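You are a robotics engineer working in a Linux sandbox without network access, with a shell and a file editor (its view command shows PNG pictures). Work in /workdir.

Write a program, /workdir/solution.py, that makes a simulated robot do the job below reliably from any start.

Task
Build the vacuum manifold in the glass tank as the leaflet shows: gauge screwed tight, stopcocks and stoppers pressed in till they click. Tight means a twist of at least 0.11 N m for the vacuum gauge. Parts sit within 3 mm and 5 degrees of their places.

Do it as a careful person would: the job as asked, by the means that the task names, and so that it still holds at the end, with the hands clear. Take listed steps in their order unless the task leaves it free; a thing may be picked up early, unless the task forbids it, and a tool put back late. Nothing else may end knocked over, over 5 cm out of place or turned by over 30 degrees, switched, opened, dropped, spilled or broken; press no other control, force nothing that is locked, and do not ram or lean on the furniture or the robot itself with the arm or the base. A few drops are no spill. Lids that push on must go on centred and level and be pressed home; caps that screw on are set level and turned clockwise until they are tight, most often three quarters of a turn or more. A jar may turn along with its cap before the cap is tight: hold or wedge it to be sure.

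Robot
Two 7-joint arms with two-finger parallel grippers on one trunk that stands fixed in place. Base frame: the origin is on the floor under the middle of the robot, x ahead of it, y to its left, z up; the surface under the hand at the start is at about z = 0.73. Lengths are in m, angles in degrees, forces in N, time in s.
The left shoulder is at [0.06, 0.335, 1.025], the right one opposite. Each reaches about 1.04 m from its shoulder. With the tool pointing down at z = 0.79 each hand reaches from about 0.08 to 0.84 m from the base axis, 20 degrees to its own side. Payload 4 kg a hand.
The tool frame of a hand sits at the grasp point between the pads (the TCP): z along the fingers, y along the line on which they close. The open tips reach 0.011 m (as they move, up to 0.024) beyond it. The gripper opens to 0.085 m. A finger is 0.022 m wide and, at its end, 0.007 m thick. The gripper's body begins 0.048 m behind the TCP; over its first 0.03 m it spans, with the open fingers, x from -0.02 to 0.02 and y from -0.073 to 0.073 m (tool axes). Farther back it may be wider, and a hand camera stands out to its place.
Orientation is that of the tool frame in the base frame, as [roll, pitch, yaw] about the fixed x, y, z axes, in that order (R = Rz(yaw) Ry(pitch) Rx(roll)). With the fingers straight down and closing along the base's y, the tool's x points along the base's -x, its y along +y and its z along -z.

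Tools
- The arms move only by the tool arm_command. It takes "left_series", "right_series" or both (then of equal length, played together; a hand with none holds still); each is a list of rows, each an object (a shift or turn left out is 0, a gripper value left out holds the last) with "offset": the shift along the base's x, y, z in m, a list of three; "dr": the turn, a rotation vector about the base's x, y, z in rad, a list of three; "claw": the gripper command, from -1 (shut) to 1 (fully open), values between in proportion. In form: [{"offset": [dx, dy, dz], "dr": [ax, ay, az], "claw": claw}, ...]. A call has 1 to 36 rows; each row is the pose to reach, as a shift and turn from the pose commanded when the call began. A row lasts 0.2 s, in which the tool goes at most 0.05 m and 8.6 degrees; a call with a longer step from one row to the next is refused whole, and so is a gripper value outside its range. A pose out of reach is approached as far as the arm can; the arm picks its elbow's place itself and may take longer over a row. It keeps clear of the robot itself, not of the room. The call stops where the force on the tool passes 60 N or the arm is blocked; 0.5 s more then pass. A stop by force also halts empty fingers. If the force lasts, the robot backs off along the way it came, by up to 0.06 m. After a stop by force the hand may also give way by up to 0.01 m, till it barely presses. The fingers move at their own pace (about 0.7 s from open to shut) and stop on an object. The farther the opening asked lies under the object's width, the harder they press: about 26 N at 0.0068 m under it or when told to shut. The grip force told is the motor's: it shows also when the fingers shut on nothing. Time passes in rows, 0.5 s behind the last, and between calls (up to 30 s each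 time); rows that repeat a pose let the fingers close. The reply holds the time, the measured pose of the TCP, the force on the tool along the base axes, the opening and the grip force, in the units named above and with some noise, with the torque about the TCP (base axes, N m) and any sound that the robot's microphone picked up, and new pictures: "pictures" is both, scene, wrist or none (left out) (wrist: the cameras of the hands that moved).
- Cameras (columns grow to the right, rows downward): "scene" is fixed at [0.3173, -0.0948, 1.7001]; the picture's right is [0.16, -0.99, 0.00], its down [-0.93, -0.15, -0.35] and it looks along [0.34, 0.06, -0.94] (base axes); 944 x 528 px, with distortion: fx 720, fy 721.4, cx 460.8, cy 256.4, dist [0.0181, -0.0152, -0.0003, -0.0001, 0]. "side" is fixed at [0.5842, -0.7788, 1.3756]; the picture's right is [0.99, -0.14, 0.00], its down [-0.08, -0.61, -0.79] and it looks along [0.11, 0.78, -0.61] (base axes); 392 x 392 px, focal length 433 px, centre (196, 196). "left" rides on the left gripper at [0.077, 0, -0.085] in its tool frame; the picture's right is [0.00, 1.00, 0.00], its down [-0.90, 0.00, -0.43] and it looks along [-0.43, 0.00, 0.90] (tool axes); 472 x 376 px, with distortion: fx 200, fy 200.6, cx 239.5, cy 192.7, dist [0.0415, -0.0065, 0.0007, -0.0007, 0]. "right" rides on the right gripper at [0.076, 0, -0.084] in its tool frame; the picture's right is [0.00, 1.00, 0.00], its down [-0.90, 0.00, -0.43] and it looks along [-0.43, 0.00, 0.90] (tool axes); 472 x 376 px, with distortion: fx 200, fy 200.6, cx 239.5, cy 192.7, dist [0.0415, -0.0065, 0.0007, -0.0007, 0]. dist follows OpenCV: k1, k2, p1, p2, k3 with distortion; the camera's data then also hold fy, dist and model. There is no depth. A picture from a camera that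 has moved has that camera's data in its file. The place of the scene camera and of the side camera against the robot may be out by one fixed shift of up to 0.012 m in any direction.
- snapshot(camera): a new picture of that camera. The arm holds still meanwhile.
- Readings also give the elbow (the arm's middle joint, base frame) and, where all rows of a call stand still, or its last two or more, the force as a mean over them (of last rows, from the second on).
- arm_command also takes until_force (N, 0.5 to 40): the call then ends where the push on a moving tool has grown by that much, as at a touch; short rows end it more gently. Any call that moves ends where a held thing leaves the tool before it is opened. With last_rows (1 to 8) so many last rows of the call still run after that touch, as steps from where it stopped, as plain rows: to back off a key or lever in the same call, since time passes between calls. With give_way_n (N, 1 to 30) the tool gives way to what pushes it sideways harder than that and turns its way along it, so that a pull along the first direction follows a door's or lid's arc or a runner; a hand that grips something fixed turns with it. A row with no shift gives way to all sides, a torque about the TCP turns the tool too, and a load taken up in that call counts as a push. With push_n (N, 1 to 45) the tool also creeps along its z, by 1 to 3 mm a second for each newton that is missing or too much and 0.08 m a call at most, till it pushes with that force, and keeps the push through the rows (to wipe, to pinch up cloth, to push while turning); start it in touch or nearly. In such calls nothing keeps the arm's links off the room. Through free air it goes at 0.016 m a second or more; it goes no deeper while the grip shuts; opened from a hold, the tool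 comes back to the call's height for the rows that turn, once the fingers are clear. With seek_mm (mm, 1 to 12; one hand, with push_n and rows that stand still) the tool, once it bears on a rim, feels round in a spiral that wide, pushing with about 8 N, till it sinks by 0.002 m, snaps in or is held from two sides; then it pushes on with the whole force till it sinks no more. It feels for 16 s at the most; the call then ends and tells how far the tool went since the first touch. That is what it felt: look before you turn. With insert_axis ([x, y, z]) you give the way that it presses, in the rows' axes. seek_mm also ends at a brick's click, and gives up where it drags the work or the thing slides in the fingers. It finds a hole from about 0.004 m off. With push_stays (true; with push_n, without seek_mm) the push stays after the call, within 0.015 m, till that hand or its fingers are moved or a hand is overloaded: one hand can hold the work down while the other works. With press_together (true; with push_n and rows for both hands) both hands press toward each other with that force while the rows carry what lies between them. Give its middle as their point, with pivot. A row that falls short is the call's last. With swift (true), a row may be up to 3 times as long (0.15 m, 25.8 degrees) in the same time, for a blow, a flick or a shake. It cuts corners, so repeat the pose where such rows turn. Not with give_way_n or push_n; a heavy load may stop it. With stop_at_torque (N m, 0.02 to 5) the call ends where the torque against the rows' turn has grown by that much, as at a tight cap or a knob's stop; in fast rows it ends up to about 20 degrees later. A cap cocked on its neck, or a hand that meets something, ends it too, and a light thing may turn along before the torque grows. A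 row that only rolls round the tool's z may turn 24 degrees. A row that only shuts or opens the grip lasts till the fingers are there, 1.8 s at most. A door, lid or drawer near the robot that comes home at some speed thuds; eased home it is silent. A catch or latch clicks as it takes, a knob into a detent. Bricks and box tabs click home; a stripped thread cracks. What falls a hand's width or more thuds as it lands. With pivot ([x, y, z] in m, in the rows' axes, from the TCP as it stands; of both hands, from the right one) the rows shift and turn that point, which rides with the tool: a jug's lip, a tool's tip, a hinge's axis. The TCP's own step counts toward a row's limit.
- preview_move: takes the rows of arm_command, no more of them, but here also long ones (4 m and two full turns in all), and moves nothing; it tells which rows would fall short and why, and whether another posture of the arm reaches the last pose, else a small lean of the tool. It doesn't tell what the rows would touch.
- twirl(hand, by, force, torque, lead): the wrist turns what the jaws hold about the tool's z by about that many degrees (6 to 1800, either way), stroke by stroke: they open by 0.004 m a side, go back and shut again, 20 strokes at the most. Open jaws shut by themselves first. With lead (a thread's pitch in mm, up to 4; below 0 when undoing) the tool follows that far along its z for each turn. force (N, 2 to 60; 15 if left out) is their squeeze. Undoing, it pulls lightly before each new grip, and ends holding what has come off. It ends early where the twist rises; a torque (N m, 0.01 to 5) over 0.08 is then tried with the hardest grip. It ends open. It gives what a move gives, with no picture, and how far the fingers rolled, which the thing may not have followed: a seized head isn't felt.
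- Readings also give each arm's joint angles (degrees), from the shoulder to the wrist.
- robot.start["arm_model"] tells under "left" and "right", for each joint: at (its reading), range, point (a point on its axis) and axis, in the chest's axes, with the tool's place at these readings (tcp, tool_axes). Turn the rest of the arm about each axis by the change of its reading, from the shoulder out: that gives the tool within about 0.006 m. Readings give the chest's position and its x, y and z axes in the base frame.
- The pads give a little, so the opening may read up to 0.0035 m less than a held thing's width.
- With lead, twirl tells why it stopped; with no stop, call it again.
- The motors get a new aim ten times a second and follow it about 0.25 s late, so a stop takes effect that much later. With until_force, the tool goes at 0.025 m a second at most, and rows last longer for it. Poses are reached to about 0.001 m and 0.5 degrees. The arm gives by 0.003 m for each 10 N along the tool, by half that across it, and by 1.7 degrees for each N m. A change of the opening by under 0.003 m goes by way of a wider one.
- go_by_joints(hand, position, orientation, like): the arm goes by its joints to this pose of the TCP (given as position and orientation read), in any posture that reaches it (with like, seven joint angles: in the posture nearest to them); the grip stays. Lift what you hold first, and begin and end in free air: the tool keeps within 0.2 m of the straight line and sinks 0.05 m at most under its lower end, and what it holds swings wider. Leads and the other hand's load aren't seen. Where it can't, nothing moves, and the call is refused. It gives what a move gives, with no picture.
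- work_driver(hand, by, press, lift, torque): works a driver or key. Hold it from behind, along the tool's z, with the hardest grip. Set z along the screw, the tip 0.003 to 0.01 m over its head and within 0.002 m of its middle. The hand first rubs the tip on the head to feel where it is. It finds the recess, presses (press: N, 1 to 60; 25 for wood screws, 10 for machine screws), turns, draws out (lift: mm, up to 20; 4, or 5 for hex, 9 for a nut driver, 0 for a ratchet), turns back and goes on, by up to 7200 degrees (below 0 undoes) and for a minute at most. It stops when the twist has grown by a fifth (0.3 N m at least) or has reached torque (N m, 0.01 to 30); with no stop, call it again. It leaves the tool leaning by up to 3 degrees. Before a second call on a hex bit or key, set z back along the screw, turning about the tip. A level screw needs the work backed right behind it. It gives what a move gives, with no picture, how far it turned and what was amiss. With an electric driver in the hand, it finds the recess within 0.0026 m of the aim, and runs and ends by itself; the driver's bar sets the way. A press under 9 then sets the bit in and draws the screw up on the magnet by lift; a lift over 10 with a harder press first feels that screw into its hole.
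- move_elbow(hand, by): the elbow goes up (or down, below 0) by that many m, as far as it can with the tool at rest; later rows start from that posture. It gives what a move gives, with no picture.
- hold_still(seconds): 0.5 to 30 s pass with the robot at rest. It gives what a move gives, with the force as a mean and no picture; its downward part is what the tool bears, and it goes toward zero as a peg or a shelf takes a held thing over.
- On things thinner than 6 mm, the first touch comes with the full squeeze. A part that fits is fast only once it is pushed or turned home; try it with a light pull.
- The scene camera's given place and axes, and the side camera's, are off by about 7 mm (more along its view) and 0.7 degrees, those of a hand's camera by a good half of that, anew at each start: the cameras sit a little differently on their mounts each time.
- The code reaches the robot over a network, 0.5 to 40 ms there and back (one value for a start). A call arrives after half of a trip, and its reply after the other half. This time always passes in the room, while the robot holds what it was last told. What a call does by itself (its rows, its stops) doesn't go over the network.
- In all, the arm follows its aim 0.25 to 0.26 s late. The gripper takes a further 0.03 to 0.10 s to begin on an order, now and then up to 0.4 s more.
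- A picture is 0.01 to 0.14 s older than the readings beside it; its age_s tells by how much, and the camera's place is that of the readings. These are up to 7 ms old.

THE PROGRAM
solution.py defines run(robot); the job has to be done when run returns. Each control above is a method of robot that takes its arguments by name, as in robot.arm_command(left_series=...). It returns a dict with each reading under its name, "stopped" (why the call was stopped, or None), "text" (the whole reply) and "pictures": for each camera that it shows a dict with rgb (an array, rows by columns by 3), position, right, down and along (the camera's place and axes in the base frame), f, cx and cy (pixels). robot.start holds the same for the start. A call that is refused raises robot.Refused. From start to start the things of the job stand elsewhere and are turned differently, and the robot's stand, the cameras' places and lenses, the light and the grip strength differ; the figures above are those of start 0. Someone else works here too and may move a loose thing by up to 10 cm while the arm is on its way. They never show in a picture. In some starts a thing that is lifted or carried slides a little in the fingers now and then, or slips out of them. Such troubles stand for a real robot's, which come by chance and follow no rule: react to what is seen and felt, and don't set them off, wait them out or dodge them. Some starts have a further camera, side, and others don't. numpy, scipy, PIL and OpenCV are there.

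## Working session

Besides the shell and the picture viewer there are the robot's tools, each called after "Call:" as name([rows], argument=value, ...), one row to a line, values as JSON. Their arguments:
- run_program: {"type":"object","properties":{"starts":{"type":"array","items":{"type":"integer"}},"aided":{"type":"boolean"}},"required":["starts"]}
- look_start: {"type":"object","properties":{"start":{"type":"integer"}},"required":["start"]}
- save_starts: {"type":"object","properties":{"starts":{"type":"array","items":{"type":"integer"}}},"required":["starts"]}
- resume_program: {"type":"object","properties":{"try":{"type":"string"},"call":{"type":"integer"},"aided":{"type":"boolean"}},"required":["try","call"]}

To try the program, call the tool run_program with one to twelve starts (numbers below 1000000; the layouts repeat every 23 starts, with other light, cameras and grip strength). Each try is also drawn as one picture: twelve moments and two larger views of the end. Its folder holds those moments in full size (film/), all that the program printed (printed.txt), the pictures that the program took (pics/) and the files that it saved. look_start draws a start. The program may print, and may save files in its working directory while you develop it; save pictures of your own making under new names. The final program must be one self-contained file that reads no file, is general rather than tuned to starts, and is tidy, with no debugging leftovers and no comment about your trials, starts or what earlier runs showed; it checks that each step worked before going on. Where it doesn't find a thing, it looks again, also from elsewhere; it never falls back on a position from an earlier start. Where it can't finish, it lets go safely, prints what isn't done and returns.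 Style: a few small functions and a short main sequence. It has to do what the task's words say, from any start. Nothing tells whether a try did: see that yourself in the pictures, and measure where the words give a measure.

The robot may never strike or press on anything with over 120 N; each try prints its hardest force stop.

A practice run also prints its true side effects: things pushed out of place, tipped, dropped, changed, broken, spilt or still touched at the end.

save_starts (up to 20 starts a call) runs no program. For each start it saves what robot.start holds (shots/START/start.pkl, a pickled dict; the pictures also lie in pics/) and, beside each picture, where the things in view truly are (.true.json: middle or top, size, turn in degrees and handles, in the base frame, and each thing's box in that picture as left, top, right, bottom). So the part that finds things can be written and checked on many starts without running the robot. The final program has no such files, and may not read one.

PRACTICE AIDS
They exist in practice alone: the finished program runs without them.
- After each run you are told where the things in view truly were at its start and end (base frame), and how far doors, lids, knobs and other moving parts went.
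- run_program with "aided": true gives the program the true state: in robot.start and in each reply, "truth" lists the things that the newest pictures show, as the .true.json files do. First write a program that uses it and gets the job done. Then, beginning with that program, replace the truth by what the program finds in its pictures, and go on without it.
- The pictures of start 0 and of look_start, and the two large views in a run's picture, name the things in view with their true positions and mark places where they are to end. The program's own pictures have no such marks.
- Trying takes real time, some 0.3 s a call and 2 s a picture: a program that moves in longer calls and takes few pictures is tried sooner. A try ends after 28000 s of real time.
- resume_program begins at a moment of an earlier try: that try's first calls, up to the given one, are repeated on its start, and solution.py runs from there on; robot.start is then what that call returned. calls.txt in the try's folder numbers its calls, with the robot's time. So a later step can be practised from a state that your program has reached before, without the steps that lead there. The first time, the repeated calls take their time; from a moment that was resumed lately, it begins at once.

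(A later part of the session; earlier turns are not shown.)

```bash
cd /workdir; cat src/i_act.py
```

```text
# ---------------------------------------------------------------- picking and placing

DOWNWARD = {'insert_axis': [0, 0, -1]}
PRESS = {'rack': 3, 'gasket': 5, 'cover': 8, 'gauge': 4}
LEEWAY = {'gasket': 0.5, 'cover': 1.2, 'gauge': 5, 'tube': 5, 'rack': 3}
CLICKS = ('stopcock', 'stopper')
DABS = {'tube': 7, 'gauge': 3, 'stopcock': 3, 'cartridge': 6, 'stopper': 7}
SEEKERS = ('gauge', 'stopcock', *CARTRIDGES)
EDGING = [(-2.5, -1.5, 2.5, 3, 6), (-2.5, -1.5, -3, 3, 6), (1.5, -1.5, -3, 3, 6), (1.5, -1.5, -3, 0, 6),
          (1.5, 1.5, -3, 0, 6), (1.5, 1.5, -3.5, 0, 0), (1, 1, -5, 0, 0)]
CROSS = np.array([0 * X, X, -X, 0 * X, Y, -Y, 0 * X])
TIGHT = 0.22


def hover(bench, arm, focus, where, height, opening=None):
    """Come down to this height over where(), a pose that follows the thing in focus, and look at it."""
    def tips():
        return apply(where(), Z * 20)

    tall = max([OVERHEAD] + [t.skin[:, 2].max() for t in bench.others(arm.load)[1:]
                             if norm((t.middle - tips())[:2]) < 120 + t.shape.radius])
    safe = tall + 12 - apply(where(), arm.outline())[:, 2].min()
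    bench.travel(arm, arm.shaft(where(), 0, max(safe, height))[-1], opening)
    bench.check(arm, tips(), focus)
    if safe > height + 15:
        arm.go(arm.shaft(where(), safe, height), 20)
        bench.check(arm, tips(), focus)


def grip(arm, thing, opening):
    """Shut the fingers on the thing, which thereby comes to their middle and squares up with them."""
    arm.grip(0)
    if not -3.5 < arm.opening - GRIPS[thing.kind].width < 2:
        let_go(arm, opening, 30)
        raise Trouble(f'the fingers did not shut on the {thing.kind} as they should', thing)
    hold = inv(arm.pose) @ thing.pose
    middle = apply(hold, Z * GRIPS[thing.kind].high)
    level = hold[:3, 2] if thing.shape.small or thing.kind == 'rack' else hold[:3, 0]
    hold = turned(hold, np.degrees(np.cross(level, unit(level * [1, 0, 1]))), middle)
    arm.load, arm.hold = thing, shifted(hold, -Y * middle[1])


def let_go(arm, opening, rise):
    arm.load = None
    arm.grip(opening)
    arm.rise(rise)


def take(bench, thing, move):
    """Come down on the thing and grip it."""
    arm, planned = move.arm, thing.pose
    clear = thing.skin[:, 2].max() - apply(thing.pose @ move.grasp, hand_shape(round(move.opening)).skin)[:, 2].min()
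    hover(bench, arm, thing, lambda: thing.pose @ move.grasp, clear + 15, move.opening)
    if norm(gap(planned, thing.pose)[0]) > 5 or norm(gap(planned, thing.pose)[1]) > 20:
        raise Trouble(f'the {thing.kind} stands a little otherwise than planned for')
    tool = thing.pose @ move.grasp
    arm.go(arm.shaft(tool, arm.pose[2, 3] - tool[2, 3], clear + 3), 12)
    arm.settle(shifted(tool, Z * (clear + 3)), 1)
    if arm.follow([tool], 4, until_force=4) and arm.pose[2, 3] > tool[2, 3] + 2:
        arm.rise(clear + 10)
        raise Trouble(f'the fingers met something on their way to the {thing.kind}', thing)
    arm.settle(tool)
    grip(arm, thing, move.opening)


def way_in(seat, attempt):
    """Poses of the part, in the seat's frame, that bring its foot into the opening. A small part comes straight
    down, a little elsewhere at each attempt; a long one goes in with one end first, and then with one side."""
    shape = SHAPES[seat.kind]
    if shape.small:
        return frame(heading(attempt * 140) * 0.7 * (attempt > 1) + np.outer([2.5, -4], Z) + Z * seat.depth)
    corner, flip = shape.skin[shape.skin[:, 2] < 0.1].max(0), frame(axes=turn(Z * 180 * attempt))
    return np.array([flip @ frame(corner + [x, y, seat.depth + z], turn([-roll, pitch, 0])) @ frame(-corner) @ flip
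                     for x, y, z, pitch, roll in EDGING])


def enter(arm, seat, spin):
    """Get the foot of the load into the seat; where dabbing fails, feel round for the way in."""
    def inside():
        return local(seat.goal, arm.load.pose[:3, 3])[2] < seat.depth - 2

    for attempt in range(DABS.get(family(seat.kind), 2)):
        poses = seat.goal @ way_in(seat, attempt) @ spin @ inv(arm.hold)
        arm.go(poses[:1], 8)
        arm.settle(poses[0], 0.5 if arm.load.shape.small else 1)
        arm.follow(poses[1:], 1, until_force=2.5 if arm.load.shape.small else 15)
        log('   dab', attempt, local(seat.goal, arm.load.pose[:3, 3]) - Z * seat.depth, gap(seat.goal @ spin, arm.load.pose)[1])
        if inside():
            return True
    if seat.kind in SEEKERS:
        arm.command([arm.pose] * 3, push_n=5, seek_mm=3, **DOWNWARD)
    return inside()


def press(arm, force):
    arm.command([arm.pose] * 6, push_n=force, give_way_n=1, **DOWNWARD)


def press_to_click(arm, clicks):
    """Press till so many things in all have clicked in; on a cartridge only lightly, or its stopcock pops out."""
    for force in (4, 7, 12) if arm.load.kind == 'stopcock' else (3,):
        if arm.clicks < clicks:
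            press(arm, force)


def lower(arm, seat, spin):
    """Lower the load into the seat and press it home. Returns how much is left to go."""
    tool, clicks = seat.goal @ spin @ inv(arm.hold), arm.clicks + (seat.final and seat.kind in CLICKS)

    def left():
        return arm.pose[2, 3] - tool[2, 3]

    if not seat.depth:
        arm.settle(shifted(tool, Z * 2.5))
    if not seat.depth or enter(arm, seat, spin):
        for height, step in (seat.drop + 4, 5), (seat.drop or -2, 1.2):
            if left() > height + step:
                arm.follow([shifted(arm.pose, Z * (height - left()))], step, until_force=2.5)
        if seat.final and seat.kind in PRESS:
            press(arm, PRESS[seat.kind])
        press_to_click(arm, clicks)
    for reach in (2, 3.5) * (seat.final and seat.kind in ('gasket', 'cover')):
        if left() > 0.7:
            arm.command(paced(shifted(arm.pose, CROSS @ seat.goal[:3, :3].T * reach), reach / 3), push_n=3, **DOWNWARD)
            press(arm, PRESS[seat.kind])
    return left() - seat.drop


def best_outlook(arm, pose, base):
    """The shift of the hand that lets its camera see most of the base, past the load."""
    shifts = np.concatenate([heading(np.arange(0, 360, 30)) * far for far in (60, 100)])
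    points = apply(base.pose, base.shape.edges[:, 0])

    def seen(tool):
        camera = tool @ arm.camera.on_hand
        clear = ~hidden(camera[:3, 3], points, [Thing(arm.load.kind, tool @ arm.hold)])
        return np.mean(arm.camera.sees(arm.camera.pixels(points, camera)) * clear) - ramp(arm.strain(tool), 0.7, 1)

    return max(shifts, key=lambda shift: seen(shifted(pose, shift)) - norm(shift) / 500)


def place(bench, move):
    """Put the load in the move's seat and let go of it."""
    arm, seat, thing, base = move.arm, move.seat, move.arm.load, move.seat.footing

    def tool():
        return seat.goal @ move.spin @ inv(arm.hold)

    aside = best_outlook(arm, shifted(tool(), Z * (seat.depth + 30)), base) if base and not thing.shape.small else 0 * Z
    hover(bench, arm, base, lambda: shifted(tool(), aside), seat.depth + 30)
    arm.go([shifted(tool(), Z * max(arm.pose[2, 3] - tool()[2, 3], seat.depth + 10)), shifted(tool(), Z * (seat.depth + 6))], 15)
    log('   aim', thing.kind, seat.goal[:3, 3], arm.clicks)
    left = lower(arm, seat, move.spin)
    log('   left', round(left, 1), 'off', (arm.pose - tool())[:2, 3], arm.clicks)
    if seat.depth and left > LEEWAY.get(thing.kind, 2) or left > 8:
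        arm.rise(seat.depth + 10 - min(left, seat.depth), 4)
        raise Trouble(f'the {thing.kind} did not go in')
    thing.pose = shifted(seat.goal @ move.spin, (arm.pose - tool())[:3, 3] * [1, 1, 0] * (not base))
    if seat.final:
        seat.thing, thing.base, thing.pose = thing, base, seat.goal
    let_go(arm, move.release, seat.drop + 45)


def reseat(bench, move, clicks):
    """Grip a fitted part again, turn it to where it belongs and press till all that popped out has clicked in."""
    arm, part = move.arm, move.seat.thing
    take(bench, part, move._replace(grasp=move.spin @ move.grasp, opening=move.release))
    if part.kind == 'stopcock':
        arm.follow([turned(arm.pose, gap(part.pose, move.seat.goal)[1], part.pose[:3, 3])], push_n=3, give_way_n=1, **DOWNWARD)
    if arm.clicks < clicks:
        arm.follow([shifted(arm.pose, -Z * 2)], 1, until_force=2)
    press_to_click(arm, clicks)
    part.pose = move.seat.goal
    let_go(arm, move.release, 45)


def strokes(bench, gauge):
    """The arm and the poses of its hand, round the gauge clockwise, that make the longest stroke."""
    relief, best = Relief(bench.others(gauge), bench.wall), (0, None, None)
    for arm, lean in itertools.product(bench.arms, (0, 8, -8, 16, -16, 25, -25)):
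        tool = frame(Z * 35, turn(Y * lean) @ DOWN) @ frame(Z * (7 - fingertip(38)))
        poses = frame(gauge.pose[:3, 3], turn(np.outer(np.arange(0, -720, -7.5), Z))) @ tool
        free = (arm.strain(shifted(poses, Z * 10)) < 0.8) & (relief.crowding(apply(poses, hand_shape(54).skin)) < 2)
        runs, count = ndimage.label(free)
        for run in (poses[runs == i + 1] for i in range(count)):
            best = max(best, (len(run) - abs(lean) / 2 - 4 * arm.parked, arm, run), key=lambda option: option[0])
    return best[1:]


def creep(arm, poses, axis):
    """Turn on in small steps; returns whether the twist about the upright axis came up to TIGHT."""
    def twist():
        return arm.torque[2] + np.cross(arm.pose[:3, 3] - axis, arm.force)[2] / 1000

    rest = twist()
    for pose in paced(poses, 10, 4):
        arm.command([frame([*pose[:2, 3], arm.pose[2, 3]], pose[:3, :3])] * 3, push_n=5, **DOWNWARD)
        log('   twist', round(twist() - rest, 2))
        if twist() - rest > TIGHT:
            return True
    return False


def screw_in(bench, gauge):
    """Turn the gauge clockwise in strokes till the twist rises, and then slowly till it is tight."""
    arm, poses = strokes(bench, gauge)
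    log('   stroke', arm.hand, len(poses), tilt(poses[0]))
    around, snug = inv(gauge.pose) @ poses, False
    hover(bench, arm, gauge.base, lambda: gauge.pose @ around[0], 30, 54)
    poses = gauge.pose @ around
    for _ in range(30):
        arm.go([poses[0]], 8)
        arm.settle(poses[0])
        arm.grip(0)
        if abs(arm.opening - GRIPS['gauge'].width) > 3:
            let_go(arm, 54, 40)
            raise Trouble('the fingers did not shut on the gauge as they should', bench.the('tank'))
        if snug and creep(arm, poses[:8], gauge.middle):
            return let_go(arm, 54, 40)
        snug = not snug and arm.follow(shifted(poses, Z * (arm.pose - poses[0])[2, 3]), push_n=5, stop_at_torque=0.15, **DOWNWARD)
        arm.grip(54)
        arm.go(poses[np.argmin(norm(gap(poses, arm.pose)[1]))::-1])
    raise Trouble('the gauge did not get tight')
```

```bash
cd /workdir; cat src/j_job.py dev/m2.py dev/debug.py dev/res.sh dev/build.sh
```

```text
# ---------------------------------------------------------------- the job

def leaflet_seats(tank):
    """The seats of all parts, in the leaflet's order."""
    rack = Seat('rack', tank, frame(Z * 12), 84)
    tubes = [Seat('tube', rack, frame((x, 0, 4)), 42, 9 * (abs(x) > 50)) for x in sorted(PORTS, key=abs, reverse=True)]
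    gasket, cover = Seat('gasket', tank, frame(Z * 90), 6, 1.2), Seat('cover', tank, frame(Z * 96), 5)
    stopcocks = [Seat('stopcock', cover, frame((x, 0, 9)), 9) for x in PORTS]
    cartridges = [Seat(colour, cover, frame((x, 0, 32)), 10) for colour, x in zip(CARTRIDGES, PORTS)]
    stoppers = [Seat('stopper', below, frame(Z * 63), 7) for below in cartridges]
    return [rack, *tubes, gasket, cover, Seat('gauge', cover, frame(Z * 10), 8), *stopcocks, *cartridges, *stoppers]


def feasible(bench, thing, move):
    arm, start = move.arm, thing.pose @ move.grasp
    end, relief = shifted(move.seat.goal, Z * move.seat.drop) @ move.spin @ move.grasp, bench.relief(arm)
    bench.park(*[other for other in bench.arms if other is not arm])
    return arm.manages(np.r_[arm.route(start, relief), arm.route(end, relief, start)])


def best_move(bench, things, seat, later=(), direct=True):
    """One of the things and the first move that takes it toward the seat, or to a rest if direct is false."""
    planners = [Planner(bench, thing, later) for thing in things]
    for detours in (0, 1, 2)[not direct:1 + 2 * things[0].shape.small]:
        options = [(planner.thing, move) for planner in planners
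                   for move in itertools.islice(planner.moves(seat, detours, direct), 5)]
        for thing, move in sorted(options, key=lambda option: option[1].cost):
            if (move.cost < 12 + 12 * detours or detours == 2 or not thing.shape.small) and feasible(bench, thing, move):
                log('MOVE', thing.kind, thing.middle, round(tilt(thing.pose)), move.arm.hand, round(move.cost, 1), 'lean', round(180 - tilt(move.grasp)),
                    'open', move.opening, move.release, 'to', 'seat' if move.seat is seat else (move.seat.base and move.seat.base.kind, move.seat.goal[:3, 3], round(tilt(move.seat.goal))))
                return thing, move
    return things[0], None


def verify(bench, seats, views):
    """See that the parts are in these seats, and return them as seen. One that is not there is loose again."""
    def amiss(seat):
        return not (seen[seat].score > 0.35 and norm(gap(seat.goal, seen[seat].pose)[0]) < 3)

    seen = {seat: bench.refit(seat.thing, views) for seat in seats}
    for seat in seats:
        if amiss(seat) or not seen[seat].exact:
            shape = seat.thing.shape
            points = shape.skin[shape.colours == 'red'][::2] * [1, 1.1, 1] if seat.kind == 'stopcock' else shape.edges[::6, 0] + Z
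            views = bench.look_over(apply(seat.goal, points), 1.5, 170, views=views)
            seen[seat] = bench.refit(seat.thing, views)
        log('   placed', seat.kind, round(seen[seat].score, 2), seen[seat].exact, *gap(seat.goal, seen[seat].pose), tdiff(seen[seat]))
    lost = [seat for seat in seats if amiss(seat) and seen[seat].score < 0.45]
    parts = [seat.thing for seat in lost]
    for seat in lost:
        seat.thing.base = seat.thing = None
    if lost:
        raise Trouble(f'the {lost[0].kind} is not in its seat', *parts)
    return list(seen.values())


def make_sure(bench, move, clicks):
    """See that the part just fitted sits right and that nothing has popped out; else press or turn it again."""
    for _ in range(5):
        seen, = verify(bench, [move.seat], [move.arm.view()])
        askew = seen.kind == 'stopcock' and seen.exact and norm(gap(seen.pose, move.seat.goal)[1]) > 3
        if not askew and move.arm.clicks >= clicks:
            return
        move.seat.thing.pose = seen.pose
        reseat(bench, move, clicks)


def carry(bench, thing, move):
    """Take the thing to the move's seat; if it will not go in, put it back."""
    arm, seat = move.arm, move.seat
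    take(bench, thing, move)
    origin, clicks = Seat(thing.kind, None, thing.pose, sunk(thing, bench.things), final=False), arm.clicks
    arm.rise(origin.depth + 20)
    for _ in range(4):
        try:
            place(bench, move)
            break
        except Trouble as trouble:
            log('TROUBLE', trouble)
            if not arm.load:
                raise
            bench.look_for(trouble.doubted)
    else:
        place(bench, move._replace(seat=origin, spin=frame(), release=move.opening))
        raise Trouble(f'the {thing.kind} did not go in', thing)
    bench.confirmed.clear()
    if seat.final and seat.kind != 'tube':
        make_sure(bench, move, clicks + (seat.kind in CLICKS))
    elif not seat.final and (tilt(seat.goal) > 1 or not bench.refit(thing, [arm.view()]).score > 0.5):
        bench.inspect(thing)


def set_aside(bench, thing, seats):
    """Move a small part to where it is in nobody's way and can be fetched in its turn."""
    seat = next(seat for seat in seats if seat.kind == thing.kind and not seat.thing)
    later = [Thing(s.kind, s.goal) for s in seats[:seats.index(seat)] if not s.thing]
    _, move = best_move(bench, [thing], seat, later, False) if thing in bench.things else (thing, None)
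    if not move:
        raise Trouble(f'there is no way to move the {thing.kind} aside', thing)
    carry(bench, thing, move)


def hemmed_in(bench, thing, seats):
    """Whether the part will be much harder to grip in its turn, with the manifold half built, than it is now."""
    last = max(i for i, seat in enumerate(seats) if seat.kind == thing.kind)
    earlier = [Thing(seat.kind, seat.goal) for seat in seats[:last]]
    gone = {t.kind for t in earlier} - {thing.kind}
    planner = Planner(bench, thing)
    then = Relief([t for t in planner.others if t.kind not in gone] + earlier, bench.wall)
    now, later = (np.min(planner.own + planner.table(thing.pose, relief)) for relief in (planner.now, then))
    return later > max(5.5, now + 2)


def overhanging(bench, thing):
    """The small parts that reach over a large one."""
    inner = apply(thing.pose, thing.shape.skin - thing.shape.normals * 1.5)
    return [other for other in bench.loose() if other is not thing and other.shape.small and not thing.shape.small
            and norm(other.middle - thing.middle) < 130 and Relief([other], 0).depth(inner, 0) > 0]


def neighbours(bench, thing):
    """The small parts round a thing, the nearest first."""
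    away = {other: KDTree(thing.skin).query(other.middle)[0] for other in bench.loose()
            if other is not thing and other.shape.small and other.kind != 'tube'}
    return sorted((other for other in away if away[other] < 70), key=away.get)


def advance(bench, seat, seats):
    """Make one move toward filling the seat."""
    things = [thing for thing in bench.loose() if thing.kind == seat.kind]
    if not things:
        raise Trouble(f'no {seat.kind} was found')
    obstacles = overhanging(bench, things[0])
    thing, move = (things[0], None) if obstacles else best_move(bench, things, seat)
    if move:
        return carry(bench, thing, move)
    for other in obstacles or neighbours(bench, thing):
        return set_aside(bench, other, seats)
    raise Trouble(f'there is no way to take the {seat.kind} to its place', thing)


def fill(bench, seat, seats):
    for _ in range(8):
        if not seat.thing:
            advance(bench, seat, seats)
    if not seat.thing:
        raise Trouble(f'the {seat.kind} did not reach its place')
    if seat.kind == 'gauge' and not seat.done:
        screw_in(bench, seat.thing)
    seat.done = True


def persist(bench, step, *arguments, tries=6):
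    """Try a step till it works, looking after each trouble for what may have moved."""
    trouble = None
    for _ in range(tries):
        try:
            if trouble:
                bench.look_for(trouble.doubted)
            return step(bench, *arguments)
        except Trouble as error:
            trouble = error
            log('TROUBLE', trouble)
            free_hands(bench)
    raise trouble


def free_hands(bench):
    """Set down gently whatever a hand still holds."""
    for arm in bench.arms:
        if arm.load:
            with contextlib.suppress(Trouble):
                bench.travel(arm, shifted(arm.pose, next(Planner(bench, arm.load).free_spots(1), arm.load.middle) - arm.load.middle + Z * 120))
                arm.follow([shifted(arm.pose, -Z * 125)], 4, until_force=3)
                let_go(arm, min(arm.opening + 15, 85), 60)


def clear_the_way(bench, seats):
    """Set aside the small parts that the growing manifold would hem in."""
    for thing in bench.loose():
        if thing.shape.small and thing.kind != 'tube' and hemmed_in(bench, thing, seats):
            with contextlib.suppress(Trouble):
                persist(bench, set_aside, thing, seats, tries=3)


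def assemble(bench, seats):
    """Fill the seats in their order, and then look over the finished manifold."""
    for seat in seats:
        if not (seat.thing and seat.done):
            persist(bench, fill, seat, seats)
    tops = [seat for seat in seats if seat.kind == 'stopper']
    verify(bench, tops, bench.look_over(np.concatenate([seat.thing.skin[::9] + Z for seat in tops]), 1, 200))


def run(robot):
    bench, seats = Bench(robot), []
    try:
        persist(bench, Bench.survey, tries=2)
        if not bench.the('tank'):
            raise Trouble('the tank was not found')
        seats = leaflet_seats(bench.the('tank'))
        clear_the_way(bench, seats)
        persist(bench, assemble, seats, tries=2)
    except (Trouble, robot.Refused) as trouble:
        free_hands(bench)
        print(f'Not finished: {trouble}. Not done:', ', '.join(s.kind for s in seats if not (s.thing and s.done)) or 'all')
    for arm in bench.arms:
        bench.park(arm)
RESUME = None
_fill, _run = fill, run
def fill(bench, seat, seats):
    if not seat.thing: checkpoint(bench, seats)
    _fill(bench, seat, seats)
def patch(b, seats):
    for a in b.arms: a.__dict__.setdefault('clicks', 0)
    for t in b.things: t.__dict__.setdefault('exact', True)
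    for s in seats: s.__dict__.setdefault('done', bool(s.thing))
def run(robot):
    spy = Spy(robot)
    try:
        if RESUME:
            b, seats = restore(RESUME, spy); patch(b, seats)
            if 'before' in globals(): before(b, seats)
            persist(b, assemble, seats, tries=2)
            for a in b.arms: b.park(a)
        else: _run(spy)
    except Exception: log(traceback.format_exc()); print('EXC', traceback.format_exc()[-200:])
    log('END'); print('real', round(time.time() - _t0)); save()

# ---- development only
import pickle, time, builtins, traceback, io
np.set_printoptions(precision=1, suppress=True, linewidth=200)
_log = open('log.txt', 'w'); _shots = []; _calls = [0]; _t0 = time.time(); _now = [0]; _truth = []
def log(*a): builtins.print(f'[{_calls[0]} {_now[0]:.0f}]', *a, file=_log, flush=True)
_NAME = {'manifold tank': 'tank', 'collecting rack': 'rack', 'tank gasket': 'gasket', 'manifold cover': 'cover', 'collecting tube': 'tube', 'vacuum gauge': 'gauge', 'stopcock': 'stopcock', 'cartridge stopper': 'stopper'}
def tdiff(thing):
    """truth minus estimate"""
    same = [t for t in _truth if _NAME.get(t['name'], t['name'].split()[0]) == thing.kind]
    mid = apply(thing.pose, thing.shape.middle - Y * 2.7 * (thing.kind == 'stopcock'))
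    if not same: return ''
    t = min(same, key=lambda t: norm(np.array(t['centre']) * 1000 - mid)); d = np.array(t['centre']) * 1000 - mid
    per = {'stopcock': 360, 'tank': 360}.get(thing.kind, 0 if thing.shape.small else 180)
    if norm(d) > 30: return 'T?'
    return f"T{d} tilt {t['tilt']}" + (f" dyaw {(t['yaw'] - bearing(thing.pose[:3, 0]) + per / 2) % per - per / 2:.1f}" if per else '')
class Spy:
    def __init__(s, robot): s.r = robot; s.start = robot.start; s.Refused = robot.Refused; s.last = dict(robot.start)
    def __getattr__(s, name):
        if name.startswith('__'): raise AttributeError(name)
        def call(**kw):
            try: r = getattr(s.r, name)(**kw)
            except s.Refused as e: log('REFUSED', name, e); raise
            s.last.update(r); _calls[0] += 1; _now[0] = r.get('time_s', _now[0])
            ex = [l for l in r['text'].split('\n') if l and not any(l.startswith(k) for k in ('left_', 'right_', 'time_s', 'chest', 'left joints', 'right joints'))]
            if name == 'snapshot':
                h = kw['camera']; p = dict(r['pictures'][h]); p['rgb'] = cv2.imencode('.png', p['rgb'])[1]; _truth[:] = r.get('truth') or []
                _shots.append(dict(p, cam=h, call=_calls[0], state={k: v for k, v in s.last.items() if k not in ('pictures', 'text', 'arm_model')})); log('  snap', len(_shots) - 1, h)
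            elif name == 'preview_move':
                if 'every row is in reach' not in r['text']: log('  preview', ' '.join(ex)[:300])
            else:
                h = kw.get('hand') or ('left' if 'left_series' in kw else 'right' if 'right_series' in kw else s.__dict__.get('h', 'left')); rows = kw.get(h + '_series', []); s.h = h
                log('  ', h[0], name[:3], len(rows), *[f'{k}={v}' for k, v in kw.items() if 'series' not in k and k not in ('insert_axis', 'position', 'orientation', 'like', 'hand')], 'p', np.array(r[h + '_position']) * 1000, 'w', round(r[h + '_grip_width'] * 1000, 1),
                    'F', r[h + '_ft_force'], 'Mz', r[h + '_wrist_torque'][2], *(['q', np.int_(r[h + '_joint angles']), 'el', round(r[h + '_elbow'][2], 2)] if len(rows) > 8 else []), *[e[:60] if e.startswith('stopped in') and 'changed by' in e else e[:250] for e in ex])
            return r
        return call
def save(extra=None): pickle.dump((_shots, extra), open('shots.pkl', 'wb'))
class _P(pickle.Pickler):
    def persistent_id(s, o):
        if isinstance(o, type) and globals().get(o.__name__) is o and o.__module__ == Thing.__module__: return ('class', o.__name__)
        if isinstance(o, Spy): return ('robot', 0)
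        if o is LEAFLET: return ('class', 'LEAFLET')
        if isinstance(o, Shape): return ('shape', next(k for k in SHAPES if SHAPES[k] is o))
def dump(obj, name):
    import gzip
    with gzip.open(name, 'wb', 1) as f: _P(f).dump(obj)
def undump(name, robot):
    import gzip
    class U(pickle.Unpickler):
        def persistent_load(s, p): return globals()[p[1]] if p[0] == 'class' else robot if p[0] == 'robot' else SHAPES[p[1]]
    return U(gzip.open(name)).load()
def checkpoint(bench, seats):
    b = copy.copy(bench); b.wall = b.beside = None; b.arms = [copy.copy(a) for a in bench.arms]
    for a in b.arms:
        a.camera = copy.copy(a.camera); a.camera.rgb = a.camera.smooth = a.camera.classes = None
    dump((b, seats, _calls[0]), f'ck_{_calls[0]}.gz'); log('CHECKPOINT', _calls[0])
def restore(name, robot):
    b, seats, _calls[0] = undump(name, robot); b.wall, b.beside = surroundings(b.things[0]); return b, seats
#!/bin/bash
# res.sh RUN CALL: build for resuming
cd /workdir; bash dev/build.sh ${3:-m2}; sed -i "s#^RESUME = None#RESUME = '$(ls -d /workdir/runs/$1*)/ck_$2.gz'#" solution.py; grep "^RESUME" solution.py
#!/bin/bash
cd /workdir; cat src/[a-y]_*.py dev/debug.py dev/$1.py > solution.py; python3 -m py_compile solution.py && wc -l solution.py
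```

Call:
resume_program(try="030_start6", call=514, aided=true)

```text
start 6: the program ran to its end; ended at 907 s after 105 calls; force stops 0; side effects: none; picture: runs/031_start6/film.png
truly, at the start (base frame, m): manifold tank middle [0.655, 0.027, 0.778], turned -90.0 degrees; collecting rack middle [0.513, 0.238, 0.77], turned 176.0 degrees; tank gasket middle [0.482, 0.08, 0.735], turned -108.0 degrees; manifold cover middle [0.473, -0.267, 0.739], turned 104.0 degrees; collecting tube middle [0.654, 0.312, 0.771], turned -92.0 degrees; orange cartridge middle [0.766, 0.202, 0.765], turned -5.0 degrees; collecting tube middle [0.653, 0.276, 0.771], turned -92.0 degrees; green cartridge middle [0.549, 0.333, 0.765], turned -126.0 degrees; collecting tube middle [0.652, 0.24, 0.771], turned -92.0 degrees; purple cartridge middle [0.761, 0.126, 0.765], turned -153.0 degrees; collecting tube middle [0.65, 0.204, 0.771], turned -92.0 degrees; yellow cartridge middle [0.754, -0.038, 0.765], turned -92.0 degrees; vacuum gauge middle [0.75, -0.138, 0.75], turned 75.0 degrees; stopcock middle [0.572, -0.059, 0.746], turned -8.0 degrees; cartridge stopper middle [0.487, -0.132, 0.739], turned 58.0 degrees; stopcock middle [0.647, -0.285, 0.746], turned -26.0 degrees
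truly, at the end (base frame, m): manifold tank middle [0.655, 0.027, 0.778], turned -90.0 degrees; collecting rack middle [0.655, 0.026, 0.782], turned -90.0 degrees; tank gasket middle [0.655, 0.027, 0.825], turned 90.0 degrees; manifold cover middle [0.655, 0.026, 0.835], turned -90.0 degrees; collecting tube middle [0.655, -0.047, 0.783], turned 89.0 degrees; orange cartridge middle [0.655, 0.099, 0.893], turned -49.0 degrees; green cartridge middle [0.655, 0.067, 0.893], turned -96.0 degrees; purple cartridge middle [0.654, -0.014, 0.893], turned -168.0 degrees; yellow cartridge middle [0.654, -0.046, 0.893], turned -25.0 degrees; vacuum gauge middle [0.655, 0.026, 0.856], turned 91.0 degrees; stopcock middle [0.652, 0.066, 0.852], turned -90.0 degrees; cartridge stopper middle [0.655, 0.099, 0.931], turned 177.0 degrees; stopcock middle [0.652, -0.014, 0.852], turned -91.0 degrees; cartridge stopper middle [0.655, 0.067, 0.931], turned 82.0 degrees; stopcock middle [0.652, 0.099, 0.852], turned -87.0 degrees; cartridge stopper middle [0.654, -0.014, 0.931], turned 79.0 degrees
real 321
```

```bash
cd /workdir; cat dev/sum.sh; bash dev/sum.sh 031 | cut -c1-200 | head -90
```

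```text
#!/bin/bash
# sum.sh RUN [pattern]
grep -E "${2:-TROUBLE|placed|left [-0-9]|Trace|MOVE|twist|heard: [^s]|Trouble|found|END}" runs/$1*/log.txt | sed 's/\[ */[/g; s/  */ /g; s/ q .*el [0-9.]*//; s/ tilt 0//' | cut -c1-${W:-130}
[516 770] MOVE stopper [487.6 -132.1 739.5] 0 left 2.6 lean 0 open 39.8 39.8 to seat
[536 799] left -2.5 off [-0.3 0.2] 2
[539 801] placed stopper 0.83 True [-0.2 -1.1 0. ] [0. 0. 0.] T[-0.6 1.6 0.5]
[540 801] MOVE stopper [566.6 96.5 739.5] 0 left 4.4 lean 8 open 39.8 39.8 to seat
[558 832] left -0.8 off [0.3 -1. ] 3
[561 835] placed stopper 0.63 True [-0.2 1.1 0. ] [0. 0. 0.] T[-0.1 -0.4 0.5]
[563 839] MOVE stopper [581.5 -219.9 739.5] 0 right 4.0 lean 8 open 39.8 39.8 to seat
[583 866] left 0.1 off [-0.6 0.7] 3
[586 868] placed stopper 0.7 True [0.8 0.6 0. ] [0. 0. 0.] T[-0.6 0. 0.5]
[587 868] MOVE stopper [811.4 -240.7 739.5] 0 right 8.5 lean 16 open 39.8 39.8 to seat
[606 893] left 0.4 off [-0.1 -0.5] 4
[609 895] placed stopper 0.92 True [0.2 1. 0. ] [0. 0. 0.] T?
[618 902] placed stopper 0.64 True [-0.7 -0.6 0. ] [0. 0. 0.] T[-0.2 1.2 0.5]
[618 902] placed stopper 0.53 True [-0.4 -0.9 0. ] [0. 0. 0.] T[-0. 1.7 0.5]
[618 902] placed stopper 0.64 True [0.2 0.3 0. ] [0. 0. 0.] T[0.1 0.4 0.5]
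[618 902] placed stopper 0.71 True [0.2 0.8 0. ] [0. 0. 0.] T?
[619 907] END
```

```bash
cd /workdir; cat src/h_plan.py src/f_arm.py
```

```text
# ---------------------------------------------------------------- choosing a grasp

Grip = namedtuple('Grip', 'width low high alike')
GRIPS = {'rack': Grip(14, 46, 81, 180), 'gasket': Grip(60, 6, 11, 180), 'cover': Grip(60, 5, 18, 180),
         'tube': Grip(16, 40, 75, 15), 'gauge': Grip(37.7, 23, 40, 15), 'stopcock': Grip(14.5, 9, 33, 360),
         'stopper': Grip(17.8, 7, 19, 15), **dict.fromkeys(CARTRIDGES, Grip(19.4, 61.5, 70, 15))}
LEANS = np.array([0, 8, 16, 25, 35, 45, 55, 70, 90, 110, 125, 135])
SPARE, NARROW = np.array([22, 11, 5]), np.array([0, 0.6, 1.6])
Move = namedtuple('Move', 'cost arm grasp opening seat spin release')


class Seat:
    """A place for a part on a base: a thing, another seat or None for the table. The part sinks into it by
    depth, the last of which it may drop. A seat that is not final is only a rest on the way."""

    def __init__(self, kind, base, offset, depth=0, drop=0, final=True):
        self.kind, self.base, self.offset, self.depth, self.drop, self.final = kind, base, offset, depth, drop, final
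        self.thing, self.done = None, False

    @property
    def footing(self):
        return getattr(self.base, 'thing', self.base)

    @property
    def goal(self):
        return (self.footing.pose if self.footing else self.base.goal if self.base else frame()) @ self.offset


def sunk(thing, things):
    """How far a part has to rise to be clear of the hole that it may stand in."""
    return max(support(thing.middle + Z * 100, [t for t in things if t is not thing]) - thing.skin[:, 2].min(), 0)


@functools.cache
def grasps(kind):
    """Poses of the tool in the part's frame, by turn about its axis and by style, and what speaks against each."""
    width, low, high, _ = GRIPS[kind]
    long = width > 50
    styles = lattice(np.unique([LEANS, -LEANS]), (2, 4, 7, 11), (-50, -25, 0, 25, 50) if long else (-5, 0, 5))
    lean, depth, aside = styles[np.abs(styles[:, 0]) < 30 if long else (styles[:, 2] == 0) | (np.abs(styles[:, 0]) > 30)].T
    tools = (frame(np.outer(aside * long, X) + Z * max(high - 6, (low + high) / 2), turn(np.outer(lean, Y)) @ DOWN)
             @ frame(np.outer(aside * (not long), X) + np.outer(depth - fingertip(width), Z)))
    line = local(tools, np.outer(spread(low, high, 0.5), Z)) + (X * long * aside[:, None])[:, None] @ tools[:, :3, :3]
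    touch = np.sum((np.abs(line[..., 0]) < 11) & (line[..., 2] < fingertip(width)), 1) / 2
    costs = 2.5 * ramp(touch, min(high - low, 12), 4) + NEVER * (touch < 4) + (11 - depth) / 8 + np.abs(aside) / 12
    tools = frame(axes=turn(np.outer(range(0, 360, 180 if long else 15), Z)))[:, None] @ tools
    costs = costs + 3 * (kind == 'stopcock') * ramp(tools[..., 1, 0], -0.75, 0.7)
    skin = local(tools, SHAPES[kind].skin[SHAPES[kind].skin[:, 2] > low - 12][::3])
    clash = [distance_to(solid, skin).min(-1) < 0.7 for solid in hand_shape(round(width + 3)).solids[:7]]
    return tools, costs + NEVER * np.any(clash, 0)


class Planner:
    """Weighs the ways to take a part to a seat, also by way of places where it is set down and gripped anew."""

    def __init__(self, bench, thing, later=()):
        self.bench, self.thing, self.kind = bench, thing, thing.kind
        self.others = bench.others(thing)
        self.now, self.then = Relief(self.others, bench.wall), Relief([*self.others, *later], bench.wall)
        self.beside = Relief(self.others[:1], bench.beside)
        self.tools, self.own = grasps(self.kind)

    def crowding(self, tools, relief):
        """For each of SPARE, what speaks against these poses of the hand, opened by so much more."""
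        skins = [apply(np.float32(tools), np.float32(hand_shape(round(GRIPS[self.kind].width + spare)).skin))
                 for spare in (0, *SPARE)]
        shut, *opened = map(relief.crowding, skins)
        return np.maximum(shut, opened).T + NARROW + 3 * (self.beside.depth(skins[0], 0) > 0)[:, None]

    def table(self, pose, relief, lift=0):
        """By arm, turn and style: what speaks against that grasp on the part in this pose."""
        tools = pose @ self.tools
        lean = 180 - tilt(tools)
        strain = np.array([np.maximum(arm.strain(tools), arm.strain(shifted(tools, Z * (lift + 25))))
                           for arm in self.bench.arms])
        costs, open_ = np.full(lean.shape, float(NEVER)), (self.own.min(0) < NEVER) & (lean < 58) & (strain.min(0) < 1)
        costs[open_] = self.crowding(tools[open_], relief).min(1) if open_.any() else NEVER
        return costs + lean / 12 + strain + NEVER * (strain >= 1)

    def arrivals(self, seat, relief, alike):
        """The tables for a seat, with the part turned about its axis by each multiple of an angle."""
        table = self.table(shifted(seat.goal, Z * seat.drop), relief, seat.depth - seat.drop)
        return [(np.roll(table, -angle * table.shape[1] // 360, 1), seat, angle) for angle in range(0, 360, alike)]

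    def free_spots(self, count):
        """The places on the table, near the robot, that are farthest from everything."""
        leaflet = self.others[0]
        spots = apply(table_frame(leaflet), lattice(spread(-290, 290, 8), spread(-335, -40, 8), [0]))
        points = np.concatenate([thing.skin[::3] for thing in self.bench.things])
        room = KDTree(points[:, :2]).query(spots[:, :2])[0]
        for _ in range(count):
            best = np.argmax(np.minimum(room, 80) - norm(spots - [520, 0, TABLE]) / 20)
            if room[best] > self.thing.shape.radius + 6:
                yield spots[best]
            room = np.minimum(room, norm(spots - spots[best]) / 2)

    def upright_rests(self):
        for stand in self.others:
            for pose in homes(stand, self.kind, 1.5):
                seat = Seat(self.kind, stand, pose, stand.shape.height - pose[2, 3], final=False)
                if not any(t.shape.small and norm((t.middle - seat.goal[:3, 3])[:2]) < 32 for t in self.others):
                    yield seat, 1
        for spot in self.free_spots(3):
            yield Seat(self.kind, None, frame(spot), final=False), 0 if self.kind == 'stopper' else 6

    def lying_rests(self):
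        for spot, angle in itertools.product(self.free_spots(2), range(0, 360, 45)):
            pose = set_down(self.kind, turn(Z * angle) @ turn(X * 90) @ turn(Z * 180))
            pose = shifted(pose, spot - apply(pose, self.thing.shape.middle) * [1, 1, 0])
            yield Seat(self.kind, None, pose, final=False), 0

    def moves(self, seat, detours, direct=True):
        """The first moves of the ways to the seat with up to so many rests, the best first."""
        options = self.arrivals(seat, self.then, GRIPS[self.kind].alike)
        final = len(options)
        for rests in (self.upright_rests, self.lying_rests)[:detours]:
            onward = self.own + np.min([table for table, *_ in options], 0)
            for rest, extra in rests():
                for table, _, angle in self.arrivals(rest, self.then, 15):
                    if tilt(rest.goal) < 1 or GRIPS[self.kind].alike == 15 or not 110 < angle < 250:
                        options.append((table + np.min(table + onward) + 3 + extra, rest, angle))
        options = options[0 if direct else final:]
        onward = np.array([table for table, *_ in options] or [self.own[None] + NEVER])
        totals = self.own + self.table(self.thing.pose, self.now, sunk(self.thing, self.others)) + onward.min(0)
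        while totals.min() < NEVER:
            best = arm, *grasp = np.unravel_index(np.argmin(totals), totals.shape)
            _, seat, angle = options[np.argmin(onward[(slice(None), *best)])]
            tool, spin = self.tools[tuple(grasp)], frame(axes=turn(Z * angle))
            ends = [(self.thing.pose @ tool, self.now), (shifted(seat.goal, Z * seat.drop) @ spin @ tool, self.then)]
            opening, release = (GRIPS[self.kind].width + SPARE[np.argmin(self.crowding(pose[None], relief))]
                                for pose, relief in ends)
            yield Move(totals[best], self.bench.arms[arm], tool, opening, seat, spin, release)
            totals[arm][norm(self.tools[..., :3, 2] - tool[:3, 2]) + norm(self.tools[..., :3, 1] - tool[:3, 1]) < 0.3] = NEVER

# ---------------------------------------------------------------- moving an arm

UPPER_ARM, FOREARM, WRIST, REACH = 421, 314.5, 310, 718
USUAL_JOINTS = (-10, 10, -10, 105, 0, 65, 0)
DOWN = np.diag([-1, 1, -1])


class Trouble(Exception):
    """A step did not work, and these things may no longer be where they were."""

    def __init__(self, message, *doubted):
        super().__init__(message)
        self.doubted = doubted


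def attitude(spin, lean):
    """The tool's axes: fingers down, spun about the vertical, then leaning by a level vector of degrees."""
    return turn(np.cross(lean, Z)) @ turn(np.multiply.outer(spin, Z)) @ DOWN


def paced(poses, step, angle=8):
    """Poses along the way through these, at most a step and an angle apart; the first is left out."""
    shift, turning = gap(poses[:-1], poses[1:])
    times = np.r_[0, np.cumsum(np.maximum(norm(shift) / step, norm(turning) / angle) + 1e-6)]
    ticks = spread(0, times[-1], 1)[1:]
    return frame(np.transpose([np.interp(ticks, times, poses[:, i, 3]) for i in range(3)]),
                 Slerp(times, Rotation.from_matrix(poses[:, :3, :3]))(ticks).as_matrix())


class Arm:
    def __init__(self, robot, hand):
        self.robot, self.hand, self.side = robot, hand, HANDS[hand]
        self.shoulder = np.array(robot.start['chest position']) * 1000 + [60, 335 * self.side, 0]
        self.camera, self.tone, self.load, self.hold, self.parked, self.clicks = None, None, None, None, False, 0
        self.read(robot.start)

    def read(self, reply):
        """Take in a reply. The load, if there is one, moves with the hand, as hold tells."""
        place, angles, opening, self.force, self.torque, self.joints = (
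            np.array(reply[f'{self.hand}_{name}'])
            for name in ('position', 'orientation', 'grip_width', 'ft_force', 'wrist_torque', 'joint angles'))
        self.pose = frame(place * 1000, Rotation.from_euler('xyz', angles, degrees=True).as_matrix())
        self.opening, self.stopped = opening * 1000, reply['stopped']
        heard = ' '.join(re.findall(r'heard:.*', reply['text']))
        self.clicks += heard.count('snap') - heard.count('pop')
        if self.load:
            self.load.pose = self.pose @ self.hold

    def picture(self):
        picture = self.robot.snapshot(camera=self.hand)['pictures'][self.hand]
        return View(self.hand, picture, self.pose, self.opening, self.camera.mount if self.camera else np.zeros(6))

    def view(self):
        view = self.picture()
        classify(view, self.tone)
        return view

    def watch_load(self, view):
        """Follow the load if it has slid or tipped in the fingers."""
        held, views = Thing(self.load.kind, self.hold), [view.in_hand()]
        pads, up, long = Z * (fingertip(self.opening) - 6), self.pose[2, :3], not held.shape.small
        tight, loose = (motions([X * (0.3 + long), Y * 0.15, up * slide], [Y, self.hold[:3, 2] * 0.2 * long]) for slide in (0.3, 1.5))
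        starts = [(self.hold, tight), *[(shifted(self.hold, way * 3), loose) for way in (X, -X, -up)]]
        seen = best_fit(held, starts, views, [], pads)
        if seen.score < 0.55:
            starts += [(shifted(turned(self.hold, Y * tip, pads), -up * drop), loose)
                       for drop, tip in lattice((0, 4, 8, 12), (0, -5, 5, -10, 10, -17, 17, -25, 25))]
            seen = best_fit(held, starts, views, [], pads)
        if seen.score > 0.3 and (held.kind != 'tube' or norm(seen.skin - held.skin).max() > 3):
            follow_lever(seen, views)
            log('   hold', held.kind, round(seen.score, 2), 'change', round(norm(seen.skin - held.skin).max(), 1), *gap(self.hold, seen.pose), tdiff(Thing(held.kind, self.pose @ seen.pose)))
            self.hold, self.load.pose = seen.pose, self.pose @ seen.pose
        else: log('   hold kept', held.kind, round(seen.score, 2), tdiff(self.load))

    def body(self):
        return Thing('hand', self.pose, hand_shape(round(self.opening)))

    def outline(self):
        """Points on the hand and its load, in the tool's frame."""
        skin = hand_shape(round(self.opening)).skin
        return np.r_[skin, apply(self.hold, self.load.shape.skin[::3])] if self.load else skin

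    def posture(self, poses, about=160):
        """The way from shoulder to wrist, the lean, and the twist of the wrist away from the arm's bearing."""
        span = poses[..., :3, 3] - WRIST * poses[..., :3, 2] - self.shoulder
        lean = unit(poses[..., :3, 2] * [1, 1, 0]) * (180 - tilt(poses))[..., None]
        spin = np.degrees(np.arctan2(-poses[..., 1, 0] - poses[..., 0, 1], poses[..., 1, 1] - poses[..., 0, 0]))
        return span, lean, (self.side * (spin - bearing(span)) - about + 180) % 360 + about - 180

    def stance(self, place, lean, twist):
        span = place - WRIST * attitude(0, lean)[..., 2] - self.shoulder
        return frame(place, attitude(bearing(span) + self.side * twist, lean))

    def strain(self, poses):
        """How near the poses are to the arm's limits: 0 is easy, beyond 1 is out of reach."""
        span, _, twist = self.posture(poses)
        far, along = norm(span), poses[..., :3, 2]
        slope = np.arcsin(span[..., 2] / far) - np.arccos(np.clip(
            (far ** 2 + FOREARM ** 2 - UPPER_ARM ** 2) / (2 * far * FOREARM), -1, 1))
        bend = np.degrees(slope - np.arctan2(along[..., 2], np.sum(along * heading(bearing(span)), -1)))
        return np.max([0 * far, 1 + (far - REACH) / 60, (400 - far) / 80, (bend - 97) / 13, (30 - bend) / 20,
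                       (np.abs(twist - 160) - 125) / 25, (-self.side * span[..., 1] - 400) / 130], 0)

    def drawn_in(self, poses, least):
        """The poses moved toward the shoulder by so much, or by more where they are out of reach."""
        span = self.posture(poses)[0]
        excess = norm(span[:, :2]) - np.sqrt(np.maximum(REACH ** 2 - span[:, 2] ** 2, 300 ** 2))
        return shifted(poses, -heading(bearing(span)) * np.maximum(excess, least)[:, None])

    def shaft(self, pose, start, end):
        """Poses straight above this one from one height to another, drawn in where they are out of reach."""
        return self.drawn_in(shifted(pose, np.outer(spread(start, end, 15), Z)), 0)

    def route(self, goal, relief, start=None):
        """Poses that lead the hand and its load up, over all that is in the way, and down to the goal."""
        ends, outline = np.array([self.pose if start is None else start, goal]), self.outline()
        about = np.clip(165 - self.joints[6], 90, 250) if start is None else 160
        span, lean, twist = self.posture(ends, np.array([about, 160]))
        spin = bearing(span) + self.side * twist
        effort = max(norm(gap(*ends)[0]) / 15, (np.ptp(spin) + norm(lean[1] - lean[0])) / 6, 1)
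        shares = np.c_[spread(1, 0, 1 / effort), spread(0, 1, 1 / effort)]
        poses = frame(shares @ ends[:, :3, 3], attitude(shares @ spin, shares @ lean))
        for _ in range(15):
            rise = np.maximum(relief.depth(apply(poses, outline)) + 15, 0)
            heights = poses[:, 2, 3] + ndimage.maximum_filter1d(rise * (rise < 380), 3)
            poses[:, 2, 3] = np.minimum(np.maximum.accumulate(heights), np.maximum.accumulate(heights[::-1])[::-1])
            poses = self.drawn_in(poses, 15 * ndimage.maximum_filter1d(rise >= 380, 5))
            if rise.max() < 1:
                break
        up, down = poses[[0, -1], 2, 3] - ends[:, 2, 3]
        return np.concatenate([self.shaft(ends[0], 0, up)[1:], poses, self.shaft(goal, down, 0)[:-1], [goal]])

    def rows(self, poses):
        rows, last = [], 0 * Z
        for shift, turning in zip(*gap(self.pose, np.array(poses))):
            last = min(turning, turning - 360 * unit(turning), key=lambda option: norm(option - last))
            rows.append({'offset': list(shift / 1000), 'dr': list(np.radians(last))})
        return rows

    def manages(self, poses):
        """Whether the arm can go through these poses from where it is."""
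        some = poses[np.unique(np.int_(np.linspace(0, len(poses) - 1, 36)))]
        try:
            return 'every row is in reach' in self.robot.preview_move(**{f'{self.hand}_series': self.rows(some)})['text']
        except self.robot.Refused:
            return False

    def command(self, poses, opening=None, **options):
        rows = self.rows(poses)
        if opening is not None:
            rows[0]['claw'] = opening / 42.5 - 1
        self.parked = False
        self.read(self.robot.arm_command(**{f'{self.hand}_series': rows}, **options))
        if self.load and self.opening < GRIPS[self.load.kind].width - 4:
            lost, self.load = self.load, None
            raise Trouble(f'the {lost.kind} slipped out of the fingers', lost)

    def follow(self, poses, step=40, opening=None, **options):
        """Go through the poses; returns whether something stopped the hand."""
        rows = paced(np.array([self.pose, *poses]), step)
        for part in np.array_split(np.r_[rows, rows[-1:]], len(rows) // 35 + 1):
            self.command([*paced(np.array([self.pose, part[0]]), 48, 8.5), *part[1:]], opening, **options)
            if self.stopped:
                return True
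        return False

    def go(self, poses, step=40, opening=None, **options):
        if self.follow(poses, step, opening, **options):
            raise Trouble(f'the {self.hand} hand was stopped on its way')

    def rise(self, height, step=12):
        self.go(self.shaft(self.pose, 0, height)[1:], step)

    def tidy_posture(self):
        """Bring elbow and wrist back to their usual posture, with the hand where it is."""
        if np.abs(self.joints - USUAL_JOINTS)[2:6].max() > 60:
            angles = Rotation.from_matrix(self.pose[:3, :3]).as_euler('xyz', degrees=True)
            with contextlib.suppress(self.robot.Refused):
                self.read(self.robot.go_by_joints(hand=self.hand, position=list(self.pose[:3, 3] / 1000),
                                                  orientation=list(angles), like=[*USUAL_JOINTS[:6], self.joints[6]]))

    def settle(self, pose, within=0.6, tries=3):
        """Take out the error that a move has left."""
        for _ in range(tries):
            shift, turning = gap(self.pose, pose)
            if norm(shift[:2]) < within and abs(shift[2]) < 1.2 and norm(turning) < 0.5:
                break
            self.go([pose], 10)

    def grip(self, opening):
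        self.command([self.pose], opening)
```

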